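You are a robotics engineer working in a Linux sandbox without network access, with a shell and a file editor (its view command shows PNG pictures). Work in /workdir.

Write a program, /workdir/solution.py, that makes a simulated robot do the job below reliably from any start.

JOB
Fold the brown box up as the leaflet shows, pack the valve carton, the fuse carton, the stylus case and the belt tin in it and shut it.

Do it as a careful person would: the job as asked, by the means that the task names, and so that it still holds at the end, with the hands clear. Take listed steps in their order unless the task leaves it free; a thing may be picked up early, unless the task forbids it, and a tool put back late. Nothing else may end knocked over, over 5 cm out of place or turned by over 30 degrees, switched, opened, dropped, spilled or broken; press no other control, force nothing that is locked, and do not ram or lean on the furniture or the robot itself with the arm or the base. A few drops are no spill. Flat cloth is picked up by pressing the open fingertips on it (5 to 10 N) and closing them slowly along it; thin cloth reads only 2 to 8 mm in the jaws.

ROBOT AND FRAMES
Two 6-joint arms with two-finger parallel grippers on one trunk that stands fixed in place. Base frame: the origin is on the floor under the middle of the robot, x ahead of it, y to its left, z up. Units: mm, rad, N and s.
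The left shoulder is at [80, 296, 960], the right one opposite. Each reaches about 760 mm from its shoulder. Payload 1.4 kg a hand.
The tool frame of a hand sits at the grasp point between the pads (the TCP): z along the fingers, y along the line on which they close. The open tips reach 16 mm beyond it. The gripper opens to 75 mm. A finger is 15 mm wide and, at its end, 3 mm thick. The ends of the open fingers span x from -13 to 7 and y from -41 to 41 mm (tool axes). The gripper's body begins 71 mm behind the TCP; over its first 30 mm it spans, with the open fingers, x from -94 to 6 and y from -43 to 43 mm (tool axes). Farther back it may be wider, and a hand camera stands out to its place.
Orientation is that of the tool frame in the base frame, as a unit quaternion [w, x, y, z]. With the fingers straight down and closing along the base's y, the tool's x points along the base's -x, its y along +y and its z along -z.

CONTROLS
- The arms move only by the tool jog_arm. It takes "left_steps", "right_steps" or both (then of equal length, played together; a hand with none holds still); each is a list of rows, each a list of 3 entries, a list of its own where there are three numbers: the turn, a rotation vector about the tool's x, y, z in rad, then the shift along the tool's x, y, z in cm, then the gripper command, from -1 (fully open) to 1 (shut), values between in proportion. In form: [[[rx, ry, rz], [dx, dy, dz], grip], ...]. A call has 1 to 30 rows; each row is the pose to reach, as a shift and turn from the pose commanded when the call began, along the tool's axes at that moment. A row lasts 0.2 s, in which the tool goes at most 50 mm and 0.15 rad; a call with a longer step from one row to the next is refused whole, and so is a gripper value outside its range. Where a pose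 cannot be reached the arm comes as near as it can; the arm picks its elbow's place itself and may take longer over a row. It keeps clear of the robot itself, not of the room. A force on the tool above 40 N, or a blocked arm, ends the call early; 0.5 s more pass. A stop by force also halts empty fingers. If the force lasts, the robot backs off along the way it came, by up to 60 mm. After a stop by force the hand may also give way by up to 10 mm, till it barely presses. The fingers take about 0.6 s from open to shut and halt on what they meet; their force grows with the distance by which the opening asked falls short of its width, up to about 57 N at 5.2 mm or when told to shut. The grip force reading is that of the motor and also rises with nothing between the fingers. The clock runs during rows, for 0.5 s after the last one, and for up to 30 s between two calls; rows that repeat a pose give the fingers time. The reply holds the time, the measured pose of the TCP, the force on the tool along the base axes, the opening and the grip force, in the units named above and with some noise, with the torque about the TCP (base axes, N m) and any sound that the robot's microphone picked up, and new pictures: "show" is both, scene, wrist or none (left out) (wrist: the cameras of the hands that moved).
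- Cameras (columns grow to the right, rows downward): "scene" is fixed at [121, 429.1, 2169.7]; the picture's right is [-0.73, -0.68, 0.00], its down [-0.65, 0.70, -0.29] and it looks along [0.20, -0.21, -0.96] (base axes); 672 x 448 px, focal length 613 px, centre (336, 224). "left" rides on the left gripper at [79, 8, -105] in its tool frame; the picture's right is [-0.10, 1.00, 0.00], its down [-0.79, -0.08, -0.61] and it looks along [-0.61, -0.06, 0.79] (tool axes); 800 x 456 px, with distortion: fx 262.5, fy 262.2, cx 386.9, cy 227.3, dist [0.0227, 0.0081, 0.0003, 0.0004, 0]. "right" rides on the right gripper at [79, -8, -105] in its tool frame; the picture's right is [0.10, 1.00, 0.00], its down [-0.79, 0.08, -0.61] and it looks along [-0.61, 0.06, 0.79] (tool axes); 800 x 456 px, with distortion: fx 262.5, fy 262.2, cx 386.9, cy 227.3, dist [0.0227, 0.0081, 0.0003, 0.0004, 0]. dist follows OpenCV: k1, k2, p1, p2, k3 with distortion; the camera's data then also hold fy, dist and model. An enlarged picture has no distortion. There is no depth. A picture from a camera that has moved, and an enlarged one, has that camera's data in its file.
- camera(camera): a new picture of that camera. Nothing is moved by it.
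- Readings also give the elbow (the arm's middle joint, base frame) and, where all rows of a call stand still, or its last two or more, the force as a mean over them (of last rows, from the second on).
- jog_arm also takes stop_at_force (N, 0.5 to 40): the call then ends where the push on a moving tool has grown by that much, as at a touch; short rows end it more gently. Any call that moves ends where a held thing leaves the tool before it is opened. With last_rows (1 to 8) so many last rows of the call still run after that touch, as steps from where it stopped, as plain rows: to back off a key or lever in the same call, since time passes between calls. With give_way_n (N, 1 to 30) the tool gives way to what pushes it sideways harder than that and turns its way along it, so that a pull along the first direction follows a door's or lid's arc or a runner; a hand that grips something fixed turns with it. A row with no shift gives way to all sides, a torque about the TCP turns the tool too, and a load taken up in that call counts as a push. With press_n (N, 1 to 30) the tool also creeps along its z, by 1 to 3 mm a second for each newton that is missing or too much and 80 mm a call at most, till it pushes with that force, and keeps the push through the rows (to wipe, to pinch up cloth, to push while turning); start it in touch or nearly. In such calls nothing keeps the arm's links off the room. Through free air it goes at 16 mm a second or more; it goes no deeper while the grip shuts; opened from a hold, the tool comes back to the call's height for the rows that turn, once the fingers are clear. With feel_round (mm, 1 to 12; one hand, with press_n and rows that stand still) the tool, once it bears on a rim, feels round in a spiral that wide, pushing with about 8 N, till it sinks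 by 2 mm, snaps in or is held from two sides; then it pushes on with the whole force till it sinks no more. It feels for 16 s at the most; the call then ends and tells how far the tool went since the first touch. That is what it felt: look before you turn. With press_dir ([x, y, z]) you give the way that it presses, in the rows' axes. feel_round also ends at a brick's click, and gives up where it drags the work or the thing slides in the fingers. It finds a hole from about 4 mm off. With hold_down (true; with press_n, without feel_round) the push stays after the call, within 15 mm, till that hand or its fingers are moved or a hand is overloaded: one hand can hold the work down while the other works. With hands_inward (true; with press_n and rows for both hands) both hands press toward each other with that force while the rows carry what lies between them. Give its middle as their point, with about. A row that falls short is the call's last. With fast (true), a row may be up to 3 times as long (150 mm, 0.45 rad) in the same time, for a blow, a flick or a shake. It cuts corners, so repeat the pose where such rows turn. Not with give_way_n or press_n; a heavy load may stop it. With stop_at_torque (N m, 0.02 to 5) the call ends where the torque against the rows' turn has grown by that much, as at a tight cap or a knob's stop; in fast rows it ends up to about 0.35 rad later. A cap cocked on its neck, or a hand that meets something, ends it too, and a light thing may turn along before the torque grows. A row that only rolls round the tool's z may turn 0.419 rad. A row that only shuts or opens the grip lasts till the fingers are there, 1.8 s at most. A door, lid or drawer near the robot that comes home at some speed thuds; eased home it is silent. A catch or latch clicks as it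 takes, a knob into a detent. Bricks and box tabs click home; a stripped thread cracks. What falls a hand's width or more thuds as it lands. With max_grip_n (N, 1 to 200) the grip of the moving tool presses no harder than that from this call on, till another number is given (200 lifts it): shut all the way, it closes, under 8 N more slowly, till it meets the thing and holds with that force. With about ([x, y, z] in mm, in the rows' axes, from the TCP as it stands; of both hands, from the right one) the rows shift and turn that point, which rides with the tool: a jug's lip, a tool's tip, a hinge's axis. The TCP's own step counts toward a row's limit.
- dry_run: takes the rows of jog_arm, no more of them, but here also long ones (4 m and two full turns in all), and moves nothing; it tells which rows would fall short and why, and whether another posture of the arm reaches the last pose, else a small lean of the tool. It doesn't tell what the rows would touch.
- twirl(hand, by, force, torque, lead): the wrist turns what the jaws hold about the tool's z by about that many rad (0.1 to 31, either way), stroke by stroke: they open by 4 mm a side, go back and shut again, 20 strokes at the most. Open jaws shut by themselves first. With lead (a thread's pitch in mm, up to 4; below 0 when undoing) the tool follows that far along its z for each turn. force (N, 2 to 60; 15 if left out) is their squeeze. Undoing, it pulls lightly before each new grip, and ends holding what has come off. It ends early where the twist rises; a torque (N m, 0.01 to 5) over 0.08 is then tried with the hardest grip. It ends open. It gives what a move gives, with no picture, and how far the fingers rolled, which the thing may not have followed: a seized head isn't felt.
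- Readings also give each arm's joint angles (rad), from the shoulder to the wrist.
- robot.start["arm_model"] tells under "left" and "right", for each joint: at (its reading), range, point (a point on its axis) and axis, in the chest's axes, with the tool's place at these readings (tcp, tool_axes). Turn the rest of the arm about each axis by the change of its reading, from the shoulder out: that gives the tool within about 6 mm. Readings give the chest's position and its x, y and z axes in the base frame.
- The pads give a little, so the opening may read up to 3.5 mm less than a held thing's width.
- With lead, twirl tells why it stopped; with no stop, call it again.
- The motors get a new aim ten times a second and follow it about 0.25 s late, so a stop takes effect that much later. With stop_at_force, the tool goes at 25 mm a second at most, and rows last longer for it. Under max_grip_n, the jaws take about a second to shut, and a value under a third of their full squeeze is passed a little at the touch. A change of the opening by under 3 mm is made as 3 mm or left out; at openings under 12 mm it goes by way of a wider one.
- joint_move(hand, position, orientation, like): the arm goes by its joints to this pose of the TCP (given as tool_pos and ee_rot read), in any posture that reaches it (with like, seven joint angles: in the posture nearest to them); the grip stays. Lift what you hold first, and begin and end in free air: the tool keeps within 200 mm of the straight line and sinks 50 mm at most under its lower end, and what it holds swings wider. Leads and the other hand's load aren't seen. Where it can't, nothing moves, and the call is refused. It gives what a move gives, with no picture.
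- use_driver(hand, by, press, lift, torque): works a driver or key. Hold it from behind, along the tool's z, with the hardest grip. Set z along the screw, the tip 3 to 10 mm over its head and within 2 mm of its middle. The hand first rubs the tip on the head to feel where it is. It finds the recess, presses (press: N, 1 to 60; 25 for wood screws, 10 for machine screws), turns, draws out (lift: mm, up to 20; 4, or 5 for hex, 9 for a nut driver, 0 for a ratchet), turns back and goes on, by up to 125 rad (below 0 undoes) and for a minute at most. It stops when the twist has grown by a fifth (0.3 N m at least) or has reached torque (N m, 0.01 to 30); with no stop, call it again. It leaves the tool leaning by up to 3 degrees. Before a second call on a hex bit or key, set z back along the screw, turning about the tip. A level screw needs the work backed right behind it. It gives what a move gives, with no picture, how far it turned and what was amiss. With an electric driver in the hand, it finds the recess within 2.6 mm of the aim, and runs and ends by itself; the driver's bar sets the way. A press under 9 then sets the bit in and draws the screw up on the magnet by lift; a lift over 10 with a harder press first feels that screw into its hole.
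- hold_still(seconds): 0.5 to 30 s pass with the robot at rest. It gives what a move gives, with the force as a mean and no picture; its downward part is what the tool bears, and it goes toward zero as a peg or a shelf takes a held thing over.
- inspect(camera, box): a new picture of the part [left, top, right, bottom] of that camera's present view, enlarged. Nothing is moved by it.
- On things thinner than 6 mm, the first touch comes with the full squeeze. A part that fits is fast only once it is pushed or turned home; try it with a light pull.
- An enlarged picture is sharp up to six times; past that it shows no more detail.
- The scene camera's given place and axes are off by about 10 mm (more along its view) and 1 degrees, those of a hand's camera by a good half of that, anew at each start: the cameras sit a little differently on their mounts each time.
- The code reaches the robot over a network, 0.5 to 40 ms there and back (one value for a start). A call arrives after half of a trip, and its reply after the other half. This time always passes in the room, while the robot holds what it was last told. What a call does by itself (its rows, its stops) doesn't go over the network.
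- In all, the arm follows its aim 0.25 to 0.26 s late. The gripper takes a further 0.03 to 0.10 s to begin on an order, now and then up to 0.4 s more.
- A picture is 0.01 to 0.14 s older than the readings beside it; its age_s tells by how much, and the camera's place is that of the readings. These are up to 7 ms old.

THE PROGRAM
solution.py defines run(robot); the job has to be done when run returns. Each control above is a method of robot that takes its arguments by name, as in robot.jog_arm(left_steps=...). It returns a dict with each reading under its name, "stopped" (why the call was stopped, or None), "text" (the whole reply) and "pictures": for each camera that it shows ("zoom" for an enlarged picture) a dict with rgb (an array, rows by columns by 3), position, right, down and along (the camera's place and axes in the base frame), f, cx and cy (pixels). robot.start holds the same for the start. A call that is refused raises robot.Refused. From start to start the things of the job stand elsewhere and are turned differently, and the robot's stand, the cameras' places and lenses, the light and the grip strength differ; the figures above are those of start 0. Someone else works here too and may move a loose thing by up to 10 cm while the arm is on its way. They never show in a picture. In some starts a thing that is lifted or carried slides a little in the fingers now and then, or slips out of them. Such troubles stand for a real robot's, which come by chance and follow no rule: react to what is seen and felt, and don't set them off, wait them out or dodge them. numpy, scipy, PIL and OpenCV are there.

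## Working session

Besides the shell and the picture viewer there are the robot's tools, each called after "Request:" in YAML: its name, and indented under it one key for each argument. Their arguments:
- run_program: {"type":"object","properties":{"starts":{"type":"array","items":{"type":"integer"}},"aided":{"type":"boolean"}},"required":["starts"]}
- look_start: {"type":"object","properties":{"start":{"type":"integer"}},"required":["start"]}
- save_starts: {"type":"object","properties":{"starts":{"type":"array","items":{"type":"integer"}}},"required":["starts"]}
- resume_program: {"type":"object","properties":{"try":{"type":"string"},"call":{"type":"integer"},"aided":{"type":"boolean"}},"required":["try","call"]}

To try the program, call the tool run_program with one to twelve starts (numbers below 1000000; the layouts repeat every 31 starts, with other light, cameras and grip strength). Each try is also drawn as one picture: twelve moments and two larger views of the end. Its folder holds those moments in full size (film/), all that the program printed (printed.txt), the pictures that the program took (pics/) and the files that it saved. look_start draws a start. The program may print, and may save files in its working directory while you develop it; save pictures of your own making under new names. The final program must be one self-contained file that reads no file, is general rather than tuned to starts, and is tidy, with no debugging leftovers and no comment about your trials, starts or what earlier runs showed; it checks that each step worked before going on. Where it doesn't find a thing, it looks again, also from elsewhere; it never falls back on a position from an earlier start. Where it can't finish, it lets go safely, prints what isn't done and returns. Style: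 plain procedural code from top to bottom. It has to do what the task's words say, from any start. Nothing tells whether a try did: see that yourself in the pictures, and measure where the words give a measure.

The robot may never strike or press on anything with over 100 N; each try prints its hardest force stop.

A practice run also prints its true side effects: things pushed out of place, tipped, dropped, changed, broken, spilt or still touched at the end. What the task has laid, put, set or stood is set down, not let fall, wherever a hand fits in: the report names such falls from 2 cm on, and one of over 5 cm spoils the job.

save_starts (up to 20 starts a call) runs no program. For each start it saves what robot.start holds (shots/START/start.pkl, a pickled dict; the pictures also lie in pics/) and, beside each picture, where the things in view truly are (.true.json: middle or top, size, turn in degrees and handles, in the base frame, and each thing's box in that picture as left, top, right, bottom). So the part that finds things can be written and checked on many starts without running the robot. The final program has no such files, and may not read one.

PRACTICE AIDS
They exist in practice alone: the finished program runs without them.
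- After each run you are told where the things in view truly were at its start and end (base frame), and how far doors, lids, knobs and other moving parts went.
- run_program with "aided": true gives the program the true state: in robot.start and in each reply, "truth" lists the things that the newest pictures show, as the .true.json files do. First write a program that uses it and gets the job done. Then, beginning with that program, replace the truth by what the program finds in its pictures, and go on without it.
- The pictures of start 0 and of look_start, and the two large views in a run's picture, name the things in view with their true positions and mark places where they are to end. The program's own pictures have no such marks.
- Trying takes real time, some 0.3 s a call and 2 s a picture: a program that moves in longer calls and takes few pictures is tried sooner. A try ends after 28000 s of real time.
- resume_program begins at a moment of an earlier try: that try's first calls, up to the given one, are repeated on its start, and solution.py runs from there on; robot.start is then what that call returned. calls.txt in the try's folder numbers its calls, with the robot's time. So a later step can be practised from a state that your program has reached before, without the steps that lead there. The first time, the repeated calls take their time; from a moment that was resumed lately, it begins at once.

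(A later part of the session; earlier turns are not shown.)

```bash
cd /workdir; cat src/c_box.py src/d_survey.py
```

```text
# ---------------------------------------------------------------- the box and how it is seen

HALF_CARD = 1.4


def mirrored(outline):
    return [(-x, y) for x, y in reversed(outline)]


def whole(half):
    return half + mirrored(half)


def panel_table():
    """For each panel: its parent, a point on its crease, the azimuth at which it lies from there, its outline."""
    panels = {
        'floor': (None, (0, 0), 0, whole([(96.5, -69), (96.5, 69)])),
        'front wall': ('floor', (0, -69), -90, whole([(97.6, -117), (97.6, -69)])),
        'wall top': ('front wall', (0, -117), -90, whole([(93.4, -124), (93.4, -117)])),
        'inner wall': ('wall top', (0, -124), -90,
                       whole([(35.6, -168), (37.5, -171), (68.3, -171), (70.3, -168), (90.5, -168), (93, -124)])),
        'back wall': ('floor', (0, 69), 90, whole([(96.7, 69), (96.7, 117)])),
        'lid': ('back wall', (0, 117), 90, whole([(92.8, 117), (92.8, 246)])),
        'lid flap': ('lid', (0, 246), 90, whole([(87.9, 246), (76.3, 285.6)])),
    }
    side = [(96.5, -65.8), (144.5, -65.8), (144.5, 65.8), (96.5, 65.8)]
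    back_ear = [(99.8, 65.8), (142.6, 65.8), (142.7, 100.8), (133, 120.6), (99.8, 120.6)]
    front_ear = [(99.6, -124.5), (132.3, -124.5), (142.2, -104.9), (142.3, -65.8), (99.6, -65.8)]
    wing = [(92.2, 122.7), (100.5, 124.8), (108.6, 130.1), (116.4, 138.7), (125, 151.4), (132.8, 167.2), (133, 223),
            (92.2, 239.2)]
    for name, sign in (('left', -1), ('right', 1)):
        flip = mirrored if sign < 0 else list
        panels[name + ' side'] = ('floor', (96.5 * sign, 0), 90 - 90 * sign, flip(side))
        panels[name + ' back ear'] = (name + ' side', (120 * sign, 65.8), 90, flip(back_ear))
        panels[name + ' front ear'] = (name + ' side', (120 * sign, -65.8), -90, flip(front_ear))
        panels[name + ' lid wing'] = ('lid', (92.2 * sign, 192), 90 - 90 * sign, flip(wing))
    return {name: SimpleNamespace(parent=parent, crease=np.r_[crease, HALF_CARD], out=out,
                                  axis=np.cross(heading(out), Z), outline=np.array(outline, float))
            for name, (parent, crease, out, outline) in panels.items()}


PANELS = panel_table()
NAMES = list(PANELS)


def lineage(name):
    return [] if name == 'floor' else [name] + lineage(PANELS[name].parent)


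def edge_table():
    """Points along all outlines of the flat blank, each with its panel, its way, and the crease that it lies on."""
    rows = []
    for index, (name, panel) in enumerate(PANELS.items()):
        creases = [name] * (name != 'floor') + [other for other in NAMES if PANELS[other].parent == name]
        for a, b in zip(panel.outline, np.roll(panel.outline, -1, 0)):
            length = np.linalg.norm(b - a)
            count = int((length - 2) / 4.5) if length > 7.5 else 0
            for share in (np.arange(count) + 0.5) / max(count, 1):
                point, way = np.r_[a + share * (b - a), HALF_CARD], np.r_[(b - a) / length, 0]
                on = [other for other in creases if abs(way @ PANELS[other].axis) > 0.99
                      and abs((point - PANELS[other].crease) @ heading(PANELS[other].out)) < 1]
                rows.append((index, point, way, NAMES.index(on[0]) if on else 0))
    panel, point, way, crease = (np.array(column) for column in zip(*rows))
    return SimpleNamespace(panel=panel, point=point, way=way, crease=crease)


def border_table():
    """For each panel, the lines that bound it as rows of (a, b, c), with a x + b y + c above 0 inside."""
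    table = np.zeros((len(NAMES), 8, 3)) + [0, 0, 99]
    for index, panel in enumerate(PANELS.values()):
        hull = cv2.convexHull(panel.outline.astype('f4'))[:, 0].astype(float)
        inward = unit((np.roll(hull, -1, 0) - hull)[:, ::-1] * [-1, 1])
        table[index, :len(hull)] = np.c_[inward, -(inward * hull).sum(1)]
    return table


EDGES, BORDERS = edge_table(), border_table()
CARRIES = np.array([[name in lineage(other) for other in NAMES] for name in NAMES])


def panel_frames(angles):
    """Where each panel of the flat blank gets to at these crease angles, in the box frame."""
    frames = {'floor': np.eye(4)}
    for name in NAMES[1:]:
        panel = PANELS[name]
        frames[name] = frames[panel.parent] @ turn(panel.axis, angles[name], panel.crease)
    return np.array(list(frames.values()))


def rays_meet_card(frames, eye, points, own):
    """Whether the sight line to each point meets another panel before the point, and whether behind it."""
    R, place = frames[:, :3, :3], frames[:, :3, 3]
    start = np.einsum('pji,pj->pi', R, eye - place)
    ray = (points - eye) @ R
    rise = np.where(abs(ray[..., 2]) < 1e-6, 1e-6, ray[..., 2])
    share = (HALF_CARD - start[:, None, 2]) / rise
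    hit = start[:, None, :2] + share[..., None] * ray[..., :2]
    inside = (hit @ BORDERS[:, :, :2].transpose(0, 2, 1) + BORDERS[:, None, :, 2]).min(2)
    inside[own, np.arange(len(own))] = -99
    beyond = (share - 1) * abs(rise)
    return ((inside > -1) & (share > 0) & (beyond < -2)).any(0), ((inside > -2.5) & (beyond >= -2)).any(0)


def visible_edges(angles, eye, part=None):
    """The edge points that show from eye, in the box frame; clear tells those with no card behind them."""
    frames = panel_frames(angles)
    fold = np.array([90] + [angles[name] for name in NAMES[1:]])[EDGES.crease]
    pick = (fold > 25) & (CARRIES[NAMES.index(part)][EDGES.panel] if part else True)
    panel, on_crease, fold = EDGES.panel[pick], EDGES.crease[pick] > 0, fold[pick]
    R = frames[panel, :3, :3]
    point = np.einsum('nij,nj->ni', R, EDGES.point[pick]) + frames[panel, :3, 3]
    way, face = np.einsum('nij,nj->ni', R, EDGES.way[pick]), R[:, :, 2]
    outward, sight = np.cross(way, face), unit(eye - point)
    facing, cut_shows = (sight * face).sum(1), (sight * outward).sum(1) > 0
    inner = on_crease & (facing > 0)
    layer = np.where(inner, 1, np.sign(facing) * np.where(cut_shows, -1, 1))
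    away = outward * np.maximum(abs(facing), 0.05)[:, None] + face * (0.1 * layer)[:, None]
    point = point + HALF_CARD * (face * layer[:, None] - outward * (inner * np.minimum(fold / 90, 2))[:, None])
    hidden, backed = rays_meet_card(frames, eye, point, panel)
    keep = ~hidden & (point[:, 2] > -1)
    return SimpleNamespace(point=point[keep], way=way[keep], away=away[keep], panel=panel[keep], frames=frames,
                           clear=(~backed & ~inner)[keep], crease=on_crease[keep])


def project(view, points):
    """The pixels of points given in the camera's frame; points out of its field land outside the picture."""
    depth = np.maximum(points[..., 2], 1.0)
    x, y = np.clip(points[..., 0] / depth, -3, 3), np.clip(points[..., 1] / depth, -3, 3)
    k1, k2, p1, p2, k3 = view.dist
    r = np.minimum(x * x + y * y, 4)
    grow = 1 + r * (k1 + r * (k2 + r * k3))
    x, y = x * grow + 2 * p1 * x * y + p2 * (r + 2 * x * x), y * grow + p1 * (r + 2 * y * y) + 2 * p2 * x * y
    return np.stack([x, y], -1) * view.focal + view.centre


def lookup(image, pixels):
    """The image's values at the nearest pixels, and 0 outside it."""
    column, row = np.rint(pixels[..., 0]).astype(int), np.rint(pixels[..., 1]).astype(int)
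    inside = (column >= 0) & (column < image.shape[1]) & (row >= 0) & (row < image.shape[0])
    values = image[np.where(inside, row, 0), np.where(inside, column, 0)]
    return values * inside.reshape(inside.shape + (1,) * (image.ndim - 2))


def make_view(picture, hand, camera, hands):
    """A picture with its camera's true pose and the mask of where no hand is; hands holds their poses and gaps."""
    rgb = picture['rgb'].astype('f4')
    view = SimpleNamespace(rgb=rgb, hand=hand, pose=camera, dist=picture.get('dist', np.zeros(5)), slopes={},
                           focal=np.array([picture['f'], picture.get('fy', picture['f'])]),
                           centre=np.array([picture['cx'], picture['cy']]) - 0.5)
    view.shades = np.dstack([rgb[..., 0] - 1.15 * rgb[..., 2], rgb.mean(2)])
    covered = np.zeros(rgb.shape[:2], 'u1')
    for name, (T, gap) in hands.items():
        parts = hand_parts(gap)[:3 if name == hand else 5]
        for corners in parts:
            points = moved(inverse(camera) @ T, corners)
            if points[:, 2].max() > 30:
                cv2.fillConvexPoly(covered, cv2.convexHull(np.rint(project(view, points)).astype('i4')), 1)
    covered[:2], covered[-2:], covered[:, :2], covered[:, -2:] = 1, 1, 1, 1
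    view.room = cv2.distanceTransform(1 - covered, cv2.DIST_L2, 3)
    return view


def slopes(view, blur):
    """The gradients of brownness and of brightness, each against the brightness round it, and the free mask."""
    if blur not in view.slopes:
        soft = cv2.GaussianBlur(view.shades, (0, 0), blur)
        down, right = np.gradient(soft, axis=(0, 1))
        scale = 2.5 * blur / (soft[..., 1:] + 15)
        free = (view.room > 4 + blur)[..., None]
        view.slopes[blur] = (np.dstack([right * scale, down * scale]) * free).astype('f4')
    return view.slopes[blur]


def image_edges(view, seen, edges):
    """Pixels, unit normals and lengths of the edge points; seen is the box's pose in the camera, or several."""
    R, place = np.swapaxes(seen[..., :3, :3], -1, -2), seen[..., None, :3, 3]
    pixels = project(view, edges.point @ R + place)
    along = project(view, (edges.point + edges.way) @ R + place) - pixels
    normal = unit(along[..., ::-1] * [1, -1])
    outward = project(view, (edges.point + edges.away) @ R + place) - pixels
    return pixels, normal * np.sign((normal * outward).sum(-1, keepdims=True)), np.linalg.norm(along, axis=-1)


def edge_score(view, seen, edges, blur):
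    """How well the picture bears these edges out."""
    pixels, normal, length = image_edges(view, seen, edges)
    slope = lookup(slopes(view, blur), pixels)
    across = slope[..., :2] * normal[..., :1] + slope[..., 2:] * normal[..., 1:]
    along = slope[..., :2] * normal[..., 1:] - slope[..., 2:] * normal[..., :1]
    outline = np.tanh(-across[..., 0] / 0.25) - np.tanh(abs(along[..., 0]) / 0.25)
    shading = np.tanh(abs(across[..., 1]) / 0.2) - np.tanh(abs(along[..., 1]) / 0.2)
    score = np.where(edges.clear, 0.8 * outline + 0.3 * shading, np.where(edges.crease, 0.25, 0.6) * shading)
    return ((score - 0.15 * slope.any(-1)) * np.minimum(length, 1.0)).sum(-1)


def search_pose(view, box, angles, reach, swing, step):
    """The best pose on a grid round box, reach wide to all sides and turned by up to swing."""
    edges = visible_edges(angles, moved(inverse(box), view.pose[:3, 3]))
    sparse = slice(None, None, 3 if step > 5 else 2)
    edges = SimpleNamespace(**{key: value[sparse] for key, value in vars(edges).items()})
    x, y, yaw = planar(box)
    far = np.linalg.norm(view.pose[:3, 3] - box[:3, 3])
    blur = float(np.clip(np.round(0.7 * step * view.focal[0] / far), 2, 6))
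    dx, dy = np.mgrid[-reach:reach + 1:step, -reach:reach + 1:step].reshape(2, -1)
    best = (-np.inf, box)
    for twist in np.arange(-swing, swing + 0.1, step / 2):
        boxes = on_table(x + dx, y + dy, yaw + twist)
        score = edge_score(view, inverse(view.pose) @ boxes, edges, blur)
        if score.max() > best[0]:
            best = (score.max(), boxes[score.argmax()])
    return best[1]


def search_angle(view, box, angles, name, low, high):
    seen, eye = inverse(view.pose) @ box, moved(inverse(box), view.pose[:3, 3])
    tries = np.arange(low, high + 0.1, 2.5)
    scores = [edge_score(view, seen, visible_edges({**angles, name: angle}, eye, name), 1.5) for angle in tries]
    return tries[np.argmax(scores)]


def nearest_edges(view, pixels, normal, clear, radius):
    """For each pixel, how far along its normal the picture's edge lies, whether there is one, and whether it shows."""
    offsets = np.arange(-radius - 1, radius + 1.1, 0.5)
    grid = (pixels[:, None] + normal[:, None] * offsets[:, None]).astype('f4')
    soft = cv2.GaussianBlur(view.shades, (0, 0), max(0.7, radius / 10))
    profile = cv2.remap(soft, grid[..., 0], grid[..., 1], cv2.INTER_LINEAR, borderMode=cv2.BORDER_REPLICATE)
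    fall = (profile[:, :-2] - profile[:, 2:]) / (profile[..., 1].mean(1) + 15)[:, None, None] * max(1, radius / 8)
    strength = np.where(clear[:, None], fall[..., 0] + 0.25 * abs(fall[..., 1]), abs(fall[..., 1]))
    strength = strength * (lookup(view.room, grid)[:, 1:-1] > 3)
    offsets, rows = offsets[1:-1], np.arange(len(pixels))
    peak = np.clip((strength * (1 - 0.5 * (offsets / radius) ** 2)).argmax(1), 1, len(offsets) - 2)
    before, top, after = (strength[rows, peak + k] for k in (-1, 0, 1))
    offset = offsets[peak] + np.clip(0.25 * (before - after) / np.minimum(before - 2 * top + after, -1e-6), -0.5, 0.5)
    shows = lookup(view.room, pixels) > 6
    return offset, shows & (top > np.where(clear, 0.04, 0.025)) & (top >= np.maximum(before, after)), shows


def fit_box(view, box, angles, slack, pose_slack, radii):
    """Draws the box's pose and the angles named in slack to the picture's edges; the slacks say how far they may go."""
    names, angles, eye = list(slack), dict(angles), view.pose[:3, 3]
    prior = 1 / np.r_[pose_slack, [slack[name] for name in names]] ** 2
    gone = np.zeros(len(prior))
    for radius in radii:
        seen = inverse(view.pose) @ box
        edges = visible_edges(angles, moved(inverse(box), eye))
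        pixels, normal, length = image_edges(view, seen, edges)
        offset, found, shows = nearest_edges(view, pixels, normal, edges.clear, radius)
        motions = [np.broadcast_to(axis, edges.point.shape) for axis in (X, Y, Z)]
        motions += [np.cross(np.radians(axis), edges.point) for axis in (X, Y, Z)]
        for name in names:
            index, panel = NAMES.index(name), PANELS[name]
            frame = edges.frames[index]
            swing = np.cross(np.radians(frame[:3, :3] @ panel.axis), edges.point - moved(frame, panel.crease))
            motions.append(swing * CARRIES[index][edges.panel][:, None])
        nudged = project(view, moved(seen, edges.point + 0.01 * np.array(motions)))
        rates = ((nudged - pixels) * normal).sum(-1).T / 0.01
        trust = found * np.minimum(length, 1) * np.where(edges.clear, 1, np.where(edges.crease, 0.1, 0.3))
        change = np.zeros(len(prior))
        for scale in (radius, radius / 2, radius / 3, radius / 4):
            weight = trust / (1 + ((offset - rates @ change) / scale) ** 2) ** 2 / max(1, radius / 4) ** 2
            known = rates.T @ (rates * weight[:, None])
            change = np.linalg.solve(known + np.diag(prior), rates.T @ (weight * offset) - prior * gone)
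        gone += change
        box = box @ pose(spin(np.radians(change[3:6])), change[:3])
        for name, step in zip(names, change[6:]):
            angles[name] += step
    agrees, counts = found & (abs(offset - rates @ change) < 1.3), shows & edges.clear
    doubt = np.sqrt(np.diag(np.linalg.inv(known + np.diag(prior))))
    return SimpleNamespace(box=box, angles=angles, known=known[:6, :6], doubt=dict(zip(names, doubt[6:])),
                           place_doubt=doubt[[0, 1, 5]].max(), support=(agrees & counts).sum(),
                           match=(agrees & counts).sum() / max(counts.sum(), 1))


# ---------------------------------------------------------------- calibration and the map of the table

USUAL_ERRORS = np.array([0.5] * 3 + [2.5] * 3 + [15] * 3 + [5, 5, 8] + [0.5] * 3)
FLAT = {name: 0.0 for name in NAMES[1:]}
MAT_RIM = 28.0
MAP_CELL = 4.0
MAP_X, MAP_Y = np.meshgrid(np.arange(100, 900, MAP_CELL), np.arange(-600, 800, MAP_CELL), indexing='ij')


def small_motion(values):
    return pose(spin(np.radians(values[3:])), values[:3])


def snapshot(hand):
    """A picture, with the readings of both arms and the camera's nominal seat on the hand."""
    picture = ask('camera', camera=hand)['pictures'][hand]
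    axes = Rotation.from_matrix(np.array([picture['right'], picture['down'], picture['along']]).T).as_matrix()
    return SimpleNamespace(hand=hand, picture=picture, joints={name: read_joints(name) for name in HANDS},
                           gaps={name: opening(name) for name in HANDS},
                           seat=inverse(read_pose(hand)) @ pose(axes, picture['position']))


def camera_pose(shot, errors):
    return tips_at(shot.hand, shot.joints[shot.hand], errors) @ shot.seat @ small_motion(errors[9:])


def view_of(shot):
    hands = {name: (tips_at(name, shot.joints[name]), shot.gaps[name]) for name in HANDS}
    return make_view(shot.picture, shot.hand, camera_pose(shot, S.errors[shot.hand]), hands)


def fingertip_corners(shot, mount):
    corners = [(6, sign * (shot.gaps[shot.hand] / 2 + 1.1), 0) for sign in (-1, 1)]
    return moved(inverse(shot.seat @ small_motion(mount)), corners)


def find_fingertips(shots, view):
    """The pixels of the two open fingertips, which stay dark while the scene behind them changes."""
    bright = np.percentile([shot.picture['rgb'].max(2) for shot in shots], 70, axis=0).astype('f4')
    tips = []
    for column, row in np.rint(project(view, fingertip_corners(shots[0], np.zeros(6)))).astype(int):
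        patch = cv2.resize(bright[row - 30:row + 45, column - 30:column + 31], None, fx=4, fy=4, interpolation=cv2.INTER_CUBIC)
        dark = patch < (np.percentile(patch[-60:], 12) + np.median(patch[:60])) / 2
        labels = cv2.connectedComponents(dark.astype('u1'))[1]
        rows, columns = np.nonzero(labels == np.bincount(labels[-8:][dark[-8:]], minlength=1).argmax())
        top = rows < rows.min() + 10
        tips.append((np.array([columns[top].mean(), rows[top].mean()]) + 0.5) / 4 + [column - 30.5, row - 30.5])
    return np.array(tips)


def solve_calibration(shots, fingertips, moved_at):
    """The errors of arms and cameras, and the blank's pose (anew from shot moved_at on), that suit the shots."""
    def misfit(values):
        arms = dict(zip(HANDS, values[:30].reshape(2, 15)))
        errors = [values[:30] / np.tile(USUAL_ERRORS, 2), (values[30:33] - values[33:]) / 100]
        for hand, q in S.first_joints.items():
            errors.append((tips_at(hand, q, arms[hand]) - as_read(hand, q))[:3, 3] / 5)
        for index, shot in enumerate(shots):
            blank = on_table(*(values[30:33] if index < moved_at else values[33:]))
            error = inverse(camera_pose(shot, arms[shot.hand]) @ shot.seen) @ blank
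            error = shot.weights @ np.r_[error[:3, 3], np.degrees(spin_of(error[:3, :3]))]
            errors.append(error / (1 + error @ error / 100) ** 0.4)
        for hand, (shot, view, pixels) in fingertips.items():
            errors.append((project(view, fingertip_corners(shot, arms[hand][9:])) - pixels).ravel())
        return np.concatenate(errors)

    start = [S.errors[hand] for hand in HANDS] + [planar(S.box)] * 2
    return least_squares(misfit, np.concatenate(start), loss='soft_l1', f_scale=3, max_nfev=12, ftol=1e-3)


def calibrate(shots, fingertips):
    best = solve_calibration(shots, fingertips, 0)
    if best.cost > 4 * len(shots) + 30:
        other = min((solve_calibration(shots, fingertips, k) for k in range(1, len(shots))), key=lambda fit: fit.cost, default=best)
        best = other if other.cost < best.cost - 20 else best
    for hand, values in zip(HANDS, best.x[:30].reshape(2, 15)):
        S.errors[hand] = values
        S.aim[hand] = way(tips_at(hand, S.joints[hand]), S.aim[hand].gap)
    S.box = on_table(*best.x[33:])
    return best.cost


def sight_blank(hand, searches):
    """A shot in which the flat blank was found, with its pose in the camera and how sure that is; or None."""
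    shot = snapshot(hand)
    view = view_of(shot)
    for reach, swing, step in searches:
        guess = search_pose(view, S.box, FLAT, reach, swing, step)
        fit = fit_box(view, guess, FLAT, {}, [30, 30, 30, 5, 5, 8], (24, 24, 16, 12, 8, 5, 4, 3, 3)[0 if step > 5 else 3:])
        if fit.match > 0.6 and fit.support > 80:
            _, points, axes = linkage(hand, shot.joints[hand])
            play_of_joints = np.c_[np.cross(axes, fit.box[:3, 3] - points) @ fit.box[:3, :3], np.degrees(axes @ fit.box[:3, :3])]
            spread = 0.0025 ** 2 * play_of_joints.T @ play_of_joints + np.linalg.inv(fit.known) + np.diag([0.2] * 3 + [0.003] * 3)
            shot.seen, shot.weights = inverse(view.pose) @ fit.box, np.linalg.cholesky(np.linalg.inv(spread)).T
            S.box = on_table(*planar(fit.box))
            return shot
    return None


def viewpoint(hand, target, roll=0, lean=0, sideways=0, height=180):
    """A reachable pose from which the hand's camera sees the target in the free part of its picture."""
    azimuth = outward(hand, target)
    for extra in (0, -8, 8, -16, 16, -24, -32, -40):
        T = turn(heading(azimuth), sideways) @ hand_pose(ZERO, azimuth + 180 + roll, lean + extra, azimuth)
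        eye, ray = moved(T, [79, 0, -121]), T[:3, :3] @ [-sin(20), 0, cos(20)]
        T = shift(target - eye + ray * (TABLE + height + eye[2] - target[2]) / ray[2]) @ T
        T = shift(X * min(0, S.farthest - moved(T, np.vstack(hand_parts(OPEN)))[:, 0].max())) @ T
        if joints_for(hand, T)[1] > 0.1 and T[0, 3] > 200:
            return T
    return None


def find_blank():
    """The first sight of the blank, from high up and from several places if need be."""
    for y, roll in ((170, 0), (260, 45), (60, -45), (330, 0), (0, 0)):
        S.box = on_table(450, y, 0)
        travel('left', viewpoint('left', S.box[:3, 3], roll, height=270), OPEN, 220, WORLD)
        shot = sight_blank('left', [(200, 65, 10)])
        if shot:
            return shot
    raise Setback('the flat box was not found')


def take_calibration_shots(hand, shots, fingertips, postures):
    for roll, lean, sideways, height in postures:
        own = [shot for shot in shots if shot.hand == hand]
        T = viewpoint(hand, moved(S.box, [0, 10 + 40 * SIDE[hand], 0]), roll, lean, sideways, height)
        if T is not None:
            travel(hand, T, OPEN, 130, WORLD)
            shot = sight_blank(hand, [(80, 10, 8) if len(own) < 2 else (24, 4, 4), (140, 40, 10)])
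            if shot:
                shots.append(shot)
                calibrate(shots, fingertips)
    own = [shot for shot in shots if shot.hand == hand]
    if len(own) < 4:
        raise Setback(f'the {hand} camera saw the flat box too seldom')
    fingertips[hand] = (own[0], view_of(own[0]), find_fingertips(own, view_of(own[0])))
    calibrate(shots, fingertips)


def table_picture(shots):
    """The table from above, put together from the shots: colours against that of the mat, and where the blank lay."""
    layers = []
    for shot in shots:
        view = view_of(shot)
        cells = np.dstack([MAP_X, MAP_Y, MAP_X * 0 + TABLE])
        pixels = project(view, moved(inverse(view.pose), cells))
        blank = np.zeros(MAP_X.shape, 'u1')
        for panel in PANELS.values():
            corners = moved(view.pose @ shot.seen, np.c_[panel.outline, np.zeros(len(panel.outline))])
            cv2.fillPoly(blank, [np.rint(map_cell(corners)).astype('i4')], 1)
        apart = cv2.distanceTransform(1 - blank, cv2.DIST_L2, 3) * MAP_CELL
        steep = np.linalg.norm(cells - view.pose[:3, 3], axis=2) < 2.6 * (view.pose[2, 3] - TABLE)
        shows = (lookup(view.room, pixels) > 8) & steep
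        colour = lookup(cv2.GaussianBlur(view.rgb, (0, 0), 1), pixels) + 3
        round_blank = colour[shows & (apart > 8) & (apart < 40)]
        brown = round_blank[:, 0] / round_blank[:, 2]
        colour = colour / np.median(round_blank[brown <= np.median(brown)], 0)
        colour[apart < 9] = 1
        layers.append(np.ma.array(colour, mask=np.repeat(~shows[..., None], 3, 2)))
    layers = np.ma.array(layers)
    return np.ma.median(layers, 0).filled(np.nan)


def map_cell(points):
    return np.stack([points[..., 1] - MAP_Y[0, 0], points[..., 0] - MAP_X[0, 0]], -1) / MAP_CELL


def border_of_mat(brown, places, low, high):
    """Between low and high, the place at which the wooden rim gives way to the mat; a row of brown to each place."""
    step = np.nanmean(np.nan_to_num(np.roll(brown, 2, 0) + np.roll(brown, 4, 0) - np.roll(brown, -2, 0) - np.roll(brown, -4, 0)), 1)
    sharp = np.nan_to_num(np.roll(brown, 1, 0) - np.roll(brown, -1, 0)).mean(1)
    return places[np.argmax((step + sharp) * (places > low) * (places < high))]


def foot_of_leaflet(colour):
    """The middle and the azimuth of the line along which the leaflet stands on the mat."""
    light = np.nan_to_num(np.clip(colour[..., 2], 1, 1.6), nan=1)
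    x, y = np.mgrid[520:860:4, -100:480:20].reshape(2, -1, 1)
    along, best = np.linspace(-200, 200, 30), (-np.inf,)
    for yaw in range(-24, 25, 2):
        line = np.dstack([x - along * sin(yaw), y + along * cos(yaw)])
        step = sum(np.sign(k) * lookup(light, map_cell(line + [k, 0])) for k in (-12, -5, 5, 12)).mean(1)
        best = max(best, (step.max(), x[step.argmax(), 0], y[step.argmax(), 0], yaw))
    return best[1:]


def distance_from(mask):
    """How far each cell of the map lies outside the mask; below 0 inside it."""
    outside, inside = (cv2.distanceTransform(cells.astype('u1'), cv2.DIST_L2, 5) for cells in (~mask, mask))
    return (outside - inside - 0.5 * np.sign(outside - inside)) * MAP_CELL


def map_table(colour):
    """Finds the table's near and left edge, and how far each place is from the board and from the leaflet."""
    x, y, _ = planar(S.box)
    brown = np.clip(np.log(colour[..., 0] / colour[..., 2]) / 0.5, 0, 1)
    near = border_of_mat(brown[:, abs(MAP_Y[0] - y - 60) < 260], MAP_X[:, 0], 180, x - 60)
    left = -border_of_mat(brown[(MAP_X[:, 0] > near) & (MAP_X[:, 0] < near + 340), ::-1].T, -MAP_Y[0, ::-1], -760, -y - 200)
    S.near_edge, S.left_edge = near - MAT_RIM, left + MAT_RIM
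    foot_x, foot_y, yaw = foot_of_leaflet(colour)
    behind = (MAP_X - foot_x) * cos(yaw) + (MAP_Y - foot_y) * sin(yaw)
    S.from_leaflet = distance_from((behind > 0) & (abs(MAP_Y - foot_y) < 240))
    S.farthest = foot_x - 215 * abs(sin(yaw)) - 20
    wood = (np.nan_to_num(brown, nan=1) > 0.55) | (np.nanmax(abs(np.log(np.nan_to_num(colour, nan=1))), 2) > 0.7)
    wood &= (MAP_X > near + 6) & (MAP_Y < y - 100) & (behind < -10)
    wood = cv2.morphologyEx(wood.astype('u1'), cv2.MORPH_OPEN, np.ones((4, 4), 'u1'))
    board = np.maximum.accumulate(wood[:, ::-1], 1)[:, ::-1] > 0
    first = np.searchsorted(MAP_X[:, 0], near + 12)
    board[first - 12:first] = board[first]
    S.from_board = distance_from(board)


def survey():
    for hand in HANDS:
        anchor(hand, rest_pose(hand))
    shots, fingertips = [find_blank()], {}
    calibrate(shots, fingertips)
    S.farthest = moved(S.box, EDGES.point)[:, 0].max()
    take_calibration_shots('left', shots, fingertips, [(-80, -10, 0, 230), (80, -10, 0, 230), (95, 0, -25, 130),
                                                       (20, -35, 0, 130), (-95, 0, 25, 130), (0, 22, 0, 130),
                                                       (-30, -15, -35, 120), (30, -15, 35, 120)])
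    park('left')
    take_calibration_shots('right', shots, fingertips, [(0, 0, 0, 250), (-75, -20, 0, 220), (75, -20, 0, 220),
                                                        (90, -45, 0, 120), (0, -10, 0, 130), (-30, -25, 30, 130),
                                                        (40, -25, -30, 130)])
    park('right')
    map_table(table_picture(shots))
    return True
```

```bash
cd /workdir; cat src/e_plan.py src/g_things.py src/z_run.py
```

```text
# ---------------------------------------------------------------- keeping track of the box, and placing it for a step

PLACES = np.mgrid[250:581:12, -20:421:12, -80:61:7].reshape(3, -1).T.astype(float)
BALANCE = [(-22, 25), (22, 25), (-22, 85), (22, 85)]
AMPLE = 26.0


def box_corners():
    frames = panel_frames(S.angles)
    return np.vstack([moved(frame, np.c_[panel.outline, np.full(len(panel.outline), HALF_CARD)])
                      for frame, panel in zip(frames, PANELS.values())])


def clear_height():
    return max(95, box_corners()[:, 2].max() + 45)


def match_box(view, given, doubtful, reach, swing, step):
    """The fit of the box to a view, after a search for its pose and for the angles of the doubtful panels."""
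    box, angles = search_pose(view, S.box, given, reach, swing, step), dict(given)
    slack = {name: 10 if name in doubtful else 4 for name in angles if name in doubtful or angles[name] > 3}
    box = fit_box(view, box, angles, {}, [10, 10, 3, 0.5, 0.5, 3], (8, 5)).box
    for name, (low, high) in doubtful.items():
        angles[name] = search_angle(view, box, angles, name, low, high)
    fit = fit_box(view, box, angles, slack, [10, 10, 3, 0.5, 0.5, 3], (7, 5, 4, 3, 3))
    fit.angles = {name: fit.angles[name] if fit.doubt.get(name, 9) < 3 else given[name] for name in given}
    fit.unsure = {name: span for name, span in doubtful.items() if fit.doubt[name] >= 3}
    return fit


def look(hand='left', focus=(0, 20), doubtful=None, guesses=None):
    """Finds the box's pose and its panels' angles anew.

    doubtful gives a range for each angle that may have changed much. guesses, where the box may be in one of several
    states, gives for each its angles and its doubtful ones.
    """
    guesses, placed = guesses or [({}, doubtful or {})], False
    park(OTHER[hand])
    for roll, extra in ((0, 0), (65, 20), (-65, 20), (0, 90), (40, 100)):
        T = viewpoint(hand, moved(S.box, [*focus, 0]), roll, height=max(160, clear_height() + 10) + extra)
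        if T is None:
            continue
        travel(hand, T, OPEN, frame=WORLD)
        view = view_of(snapshot(hand))
        for search in ((16, 4, 4), (130, 40, 8)):
            fits = [match_box(view, {**S.angles, **angles}, ranges, *search) for angles, ranges in guesses]
            fit = max(fits, key=lambda fit: fit.support * fit.match ** 2)
            if fit.match > 0.5 and fit.support > 35 and fit.place_doubt < 1.5:
                S.box, S.angles, guesses, placed = on_table(*planar(fit.box)), fit.angles, [({}, fit.unsure)], True
                if not fit.unsure:
                    return
                break
    if not placed:
        raise Setback('the box was not made out')


def clearance(points):
    """How far points keep from the board, the things on it, the leaflet and the robot's stand."""
    cells, height = map_cell(points), points[..., 2] - TABLE
    board = lookup(S.from_board, cells)
    return np.min([np.maximum(board - 3, 3 * (height - 13)), np.maximum(board + 15, 3 * (height - 36)),
                   lookup(S.from_leaflet, cells) - 12, np.maximum(points[..., 0] - 172, height - 170)], 0).min(-1)


def placed_at(boxes, points):
    return np.asarray(points, float) @ np.swapaxes(boxes[:, :3, :3], 1, 2) + boxes[:, None, :3, 3]


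def footing(boxes, rests):
    """How far within the table's edges these points of the box are."""
    points = placed_at(boxes, [(x, y, 0) for x, y in rests])
    return np.minimum(points[..., 0] - S.near_edge, S.left_edge - points[..., 1]).min(-1) - 6


def leeway(boxes, hand, point):
    """The margin that a waypoint has at each of these poses of the box, of reach and of clearance, in mm."""
    T = boxes @ point.pose
    corners = np.vstack(hand_parts(point.gap or 0)[:3] + [CAMERA])
    return np.minimum(200 * (joints_for(hand, T)[1] - 0.02), clearance(placed_at(T, corners[::2] if len(T) > 999 else corners)))


def plan(left=(), right=(), rests=(), worth=0, **choices):
    """What a step asks of the box's place: the hands' waypoints, and the points that must lie on the table."""
    return SimpleNamespace(ways=[('left', point) for point in left] + [('right', point) for point in right],
                           rests=BALANCE + list(rests), worth=worth, **choices)


def margins(places, wish):
    boxes = on_table(*places.T)
    margin = np.minimum(footing(boxes, wish.rests), AMPLE)
    alive = np.flatnonzero(margin > -15)
    margin[alive] = np.minimum(margin[alive], clearance(placed_at(boxes[alive], box_corners())) + 4)
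    for hand, point in wish.ways:
        alive = alive[margin[alive] > -15]
        margin[alive] = np.minimum(margin[alive], leeway(boxes[alive], hand, point))
    return margin


def best_place(wishes, turnable):
    """The wish and the place for the box that leave the widest margin for the shortest way."""
    here = planar(S.box)
    far, twist = np.hypot(*(PLACES - here)[:, :2].T), abs(PLACES[:, 2] - here[2])
    keep = turnable | (twist < 3.6 + 0.08 * far)
    places, cost = PLACES[keep], (far / 30 + twist / 10 + abs(PLACES[:, 2] + 10) / 8)[keep]
    corners = box_corners()
    tightest = min(3, clearance(placed_at(S.box[None], corners))[0] - 1)
    best = (-np.inf, None, None, None)
    for wish in wishes:
        if wish.worth + AMPLE > best[0]:
            margin = margins(places, wish)
            score = np.where(margin > -15, margin - cost + wish.worth, -np.inf)
            for index in np.argsort(-score)[:200]:
                on_the_way = on_table(*(here + np.outer([0.2, 0.4, 0.6, 0.8], places[index] - here)).T)
                if score[index] > best[0] and clearance(placed_at(on_the_way, corners)).min() > tightest:
                    best = (score[index], wish, places[index], margin[index])
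    return best[1:]


def stations_to(place, share, stride):
    """The box's poses on that share of the way to a place."""
    here = planar(S.box)
    goal = here + share * (place - here)
    count = 1 + int(max(np.hypot(*(goal - here)[:2]) / stride, abs(goal - here)[2] / (stride / 4.5)))
    return on_table(*np.linspace(here, goal, count + 1).T)


def slide_to(place, T, share):
    """With the left hand holding the box at T, takes the box that share of the way to a place."""
    stations = stations_to(place, share, 18)
    move('left', [way(box @ T) for box in [*stations, stations[-1]]], frame=WORLD)
    S.box = stations[-1]


def drag_to(place, T, share):
    """With the left hand's fingertips pressed on the flat box at T, drags it that share of the way to a place."""
    stations = inverse(S.box) @ stations_to(place, share, 30)
    travel('left', raised(T, 25), OPEN)
    move('left', [way(raised(T, 6), stride=10), way(T, rows=2), way(T, force=-8 * Z, rows=4)])
    follow('left', [(way(box @ T, force=-8 * Z), unit(stations[-1][:3, 3])) for box in stations[1:]], 4, 10)
    move('left', [way(stations[-1] @ T, rows=4), way(raised(stations[-1] @ T, 30))])
    S.box = S.box @ stations[-1]


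def reachable_share(hand, place, points):
    """How much of the way to a place the hand can follow the box, and its least margin on that stretch."""
    here, shares = planar(S.box), np.linspace(0, 1, 11)
    boxes = on_table(*(here + np.outer(shares, place - here)).T)
    margin = np.minimum.accumulate(np.min([leeway(boxes, hand, point) for point in points], 0))
    return (shares[margin > 0][-1], margin[margin > 0][-1]) if margin[0] > 0 else (0, 0)


def side_grip(name, angle, y=0, camera_side=90, slant=0):
    """A side between the fingers, when it stands at this angle."""
    side = PANELS[name]
    return turn(side.axis, angle - 90, side.crease) @ slanted(hand_pose([side.crease[0], y, 23], camera_side), slant)


def take_hold(hand, T, gap, least, most, what):
    travel(hand, backed_out(T, 42), gap)
    move(hand, [way(T, stride=12), way(T)])
    clamp(hand, least, most, what)
    if squeeze(hand) < 20:
        set_jaws(hand, opening(hand) + 10, 2)
        clamp(hand, least, most, what)


def leave_hold(hand, gap, length=45):
    let_go(hand, gap)
    move(hand, [way(backed_out(aim(hand), length), stride=15)])


def move_box(place):
    """Takes the box to a place or toward it: by a side, or by pressing on its floor while it is flat."""
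    park('right')
    sides = [name for name in ('left side', 'right side') if S.angles[name] > 55]
    grips = [side_grip(name, S.angles[name], 0, side, slant) for slant in (0, 20, -15) for name in sides for side in (90, 270)]
    grips = grips or [hand_pose([0, 30, 2.8], 180, lean, 180) @ turn(Z, roll) for lean in (0, 15, 30) for roll in (0, 90)]
    options = [reachable_share('left', place, [way(T, 36), way(backed_out(T, 45), 36)]) for T in grips]
    best = max(range(len(grips)), key=lambda k: (options[k][0], min(options[k][1], AMPLE) - k))
    T, share = grips[best], options[best][0]
    if share == 0:
        raise Setback('the box is out of reach')
    if sides:
        take_hold('left', T, 32, 1, 5, 'side of the box')
        slide_to(place, T, share)
        leave_hold('left', 30)
    else:
        drag_to(place, T, share)


def arrange(wishes, focus=(0, 20), held=None):
    """Gets the box to a place where one of the wishes can be met, and gives that wish; held is a waypoint that holds it."""
    enough = 14
    for _ in range(4):
        here = [margins(planar(S.box)[None], wish)[0] for wish in wishes]
        chosen = max(range(len(wishes)), key=lambda k: here[k] + wishes[k].worth * (here[k] > 4) - 99 * (here[k] <= 4))
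        if here[chosen] + wishes[chosen].worth >= enough:
            return wishes[chosen]
        wish, place, margin = best_place(wishes, held is not None or S.angles['left side'] > 55)
        if wish is None or margin + wish.worth < here[chosen] + wishes[chosen].worth + 5:
            break
        if (abs(place - planar(S.box)) < [8, 8, 3]).all():
            break
        enough = min(8, margin / 2) + wish.worth
        if held:
            slide_to(place, held.pose, reachable_share('left', place, [held])[0])
        else:
            move_box(place)
            look(focus=focus)
    if here[chosen] < -6:
        raise Setback('there is no room for the next step')
    return wishes[chosen]


# ---------------------------------------------------------------- finding the things to be packed

BOARD, FLOOR = 10.0, 2.8


def rising(value, low, high):
    return np.clip((value - low) / (high - low), 0, 1)


def blueness(r, g, b):
    return rising((b - np.maximum(r, g)) / b, 0.1, 0.25)


def greenness(r, g, b):
    return rising((g - np.maximum(r, b)) / g, 0.1, 0.25)


def redness(r, g, b):
    return rising(1 - np.maximum(g, b) / r, 0.48, 0.6)


def yellowness(r, g, b):
    return rising(g / r - 0.3 * b / g, 0.68, 0.77) * rising(b / g, 0.88, 0.78) * rising(g / r, 1.35, 1.2)


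def thing(size, hue, spot, white_end=False):
    """spot is where it goes in the box, with its length along the box's y."""
    return SimpleNamespace(length=size[0], width=size[1], height=size[2], hue=hue, spot=spot, white_end=white_end,
                           round=size[0] == size[1])


THINGS = {'valve carton': thing((68, 24, 24), blueness, (-57, 0), True),
          'fuse carton': thing((68, 24, 24), greenness, (57, 0), True),
          'stylus case': thing((42, 30, 20), redness, (0, -19)),
          'belt tin': thing((47, 47, 19), yellowness, (0, 38))}


def top_pattern(length, width, round_):
    """Points on a top face and round it, with weights that sum to 1 for a perfect match, and which lie on it."""
    x, y = np.mgrid[-42:42.1:1.5, -30:30.1:1.5].reshape(2, -1)
    outside = np.hypot(x, y) - length / 2 + 1.5 if round_ else np.maximum(abs(x) - length / 2, abs(y) - width / 2)
    rim, core, ring = (outside > -3.5) & (outside < -0.4), outside <= -3.5, (outside > 0.4) & (outside < 5)
    weights = 0.55 * rim / rim.sum() + 0.45 * core / core.sum() - ring / ring.sum()
    pick = weights != 0
    return np.c_[x, y, 0 * x][pick], weights[pick]


def best_pose(view, likeness, pattern, start, height, reach, swing, step):
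    """The best score of a top face's pattern on a grid of poses round start, and that pose."""
    points, weights = pattern
    stride = 1 + 2 * int(step > 2)
    x, y, yaw = np.mgrid[-reach:reach + 0.1:step, -reach:reach + 0.1:step, -swing:swing + 0.1:3 * step].reshape(3, -1)
    poses = on_table(x + start[0], y + start[1], yaw + start[2])
    pixels = project(view, placed_at(inverse(view.pose) @ poses, points[::stride] + height * Z))
    scores = lookup(likeness, pixels) @ weights[::stride] * stride
    return scores.max(), planar(poses[scores.argmax()])


def level_under(view, colours, place):
    """How high what a thing stands on is: the box's floor, the grey mat, or else the board."""
    inside = moved(inverse(S.box), [*place[:2], TABLE])
    if abs(inside[0]) < 95 and abs(inside[1]) < 68:
        return FLOOR
    ring = np.array([np.r_[place[:2], TABLE] + 40 * heading(azimuth) for azimuth in range(0, 360, 10)])
    r, _, b = lookup(colours, project(view, moved(inverse(view.pose), ring))).T
    return 0.0 if np.mean(r < 1.25 * b) > 0.7 else BOARD


def sightings(view, name):
    """Each place in a view where the thing seems to be: how well it matches, and the pose of its underside."""
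    item, found = THINGS[name], []
    colours = (cv2.GaussianBlur(view.rgb, (0, 0), 0.7) + 6) / S.grey[view.hand]
    hue, light = item.hue(*colours.transpose(2, 0, 1)) * (view.room > 3), colours.max(2)
    white = rising(colours.min(2) / light, 0.66, 0.8) * (view.room > 3)
    joined = cv2.morphologyEx((hue > 0.5).astype('u1'), cv2.MORPH_CLOSE, np.ones((5, 5), 'u1'))
    count, labels, stats, middles = cv2.connectedComponentsWithStats(joined)
    for label in range(1, count):
        ray = view.pose[:3, :3] @ np.r_[(middles[label] - view.centre) / view.focal, 1]
        depth = (TABLE + BOARD + item.height - view.pose[2, 3]) / min(ray[2], -1e-6)
        place = view.pose[:3, 3] + depth * ray
        area = stats[label, 4] * (depth / view.focal[0]) ** 2 / max(-ray[2], 1e-6)
        if not (0.3 < area / (item.length * item.width) < 4 and depth < 450 and unit(ray)[2] < -0.5):
            continue
        lit = np.percentile(light[(labels == label) & (hue > 0.5)], 80)
        likeness = hue * rising(light / lit, 0.45, 0.85)
        likeness = np.maximum(likeness, white * rising(light / lit, *((1.0, 1.2) if item.white_end else (0.8, 0.95))))
        level, pattern = level_under(view, colours, place), top_pattern(item.length, item.width, item.round)
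        swing, height = 90 * (not item.round), level + item.height
        place = best_pose(view, cv2.GaussianBlur(likeness, (0, 0), 2), pattern, [*place[:2], 0], height, 24, swing, 3)[1]
        score, place = best_pose(view, likeness, pattern, place, height, 3, swing / 10, 0.75)
        disc = best_pose(view, likeness, top_pattern(44, 44, True), place, height, 6, 0, 1)[0]
        if item.round or score > disc:
            found.append((score, raised(on_table(*place), level)))
    return sorted(found, key=lambda sighting: -sighting[0])
# ---------------------------------------------------------------- the job

def begin(robot):
    S.robot, S.reading, S.heard, S.adrift, S.carrying = robot, robot.start, '', set(), None
    S.errors = {hand: np.zeros(15) for hand in HANDS}
    S.first_joints = {hand: read_joints(hand) for hand in HANDS}
    S.command, S.joints, S.aim, S.lag = {}, {}, {}, {}
    for hand in HANDS:
        take_over(hand, OPEN)
    S.angles, S.farthest = dict(FLAT), 520


def get_clear():
    """Lets go of whatever the hands hold or press on, and takes them out of the way."""
    for hand in ('right', 'left'):
        for length in (50, 25, 10):
            try:
                move(hand, [way(S.aim[hand].pose, min(OPEN, opening(hand) + 22), rows=4)], frame=WORLD)
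                move(hand, [way(eased(hand, backed_out(S.aim[hand].pose, length)), stride=15)], frame=WORLD)
                park(hand)
                break
            except Setback as setback:
                print(f'While getting clear: {setback}')


def attempt(what, step, *arguments):
    """Tries a step until it reports that it is done; after a setback the hands get clear and the box is looked at anew."""
    shaken = False
    for _ in range(6):
        try:
            if shaken:
                look(doubtful={name: (0, 100) for name in arguments if name in PANELS})
            shaken = False
            if step(*arguments):
                return True
        except Setback as setback:
            print(f'While trying to {what}: {setback}')
            get_clear()
            shaken = step is not survey
    return False


def run(robot):
    begin(robot)
    steps = [('find the box and measure the arms', survey),
             ('fold the left side up', fold_flap, 'left side'),
             ('fold the right side up', fold_flap, 'right side'),
             ('fold the ears in', fold_ears),
             ('raise the front wall', raise_front_wall),
             ('roll the front wall over the ears', roll_front_wall),
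             ('lock the tabs', lock_tabs),
             ('fold the left wing', flatten_wing, 'left lid wing'),
             ('fold the right wing', flatten_wing, 'right lid wing'),
             ("fold the lid's flap", fold_flap, 'lid flap'),
             ('raise the back wall', raise_back_wall)]
    for index, (what, step, *arguments) in enumerate(steps):
        if not attempt(what, step, *arguments):
            get_clear()
            print('Not done: ' + '; '.join(what for what, *_ in steps[index:]) + '.')
            return
    for hand in HANDS:
        park(hand)
```

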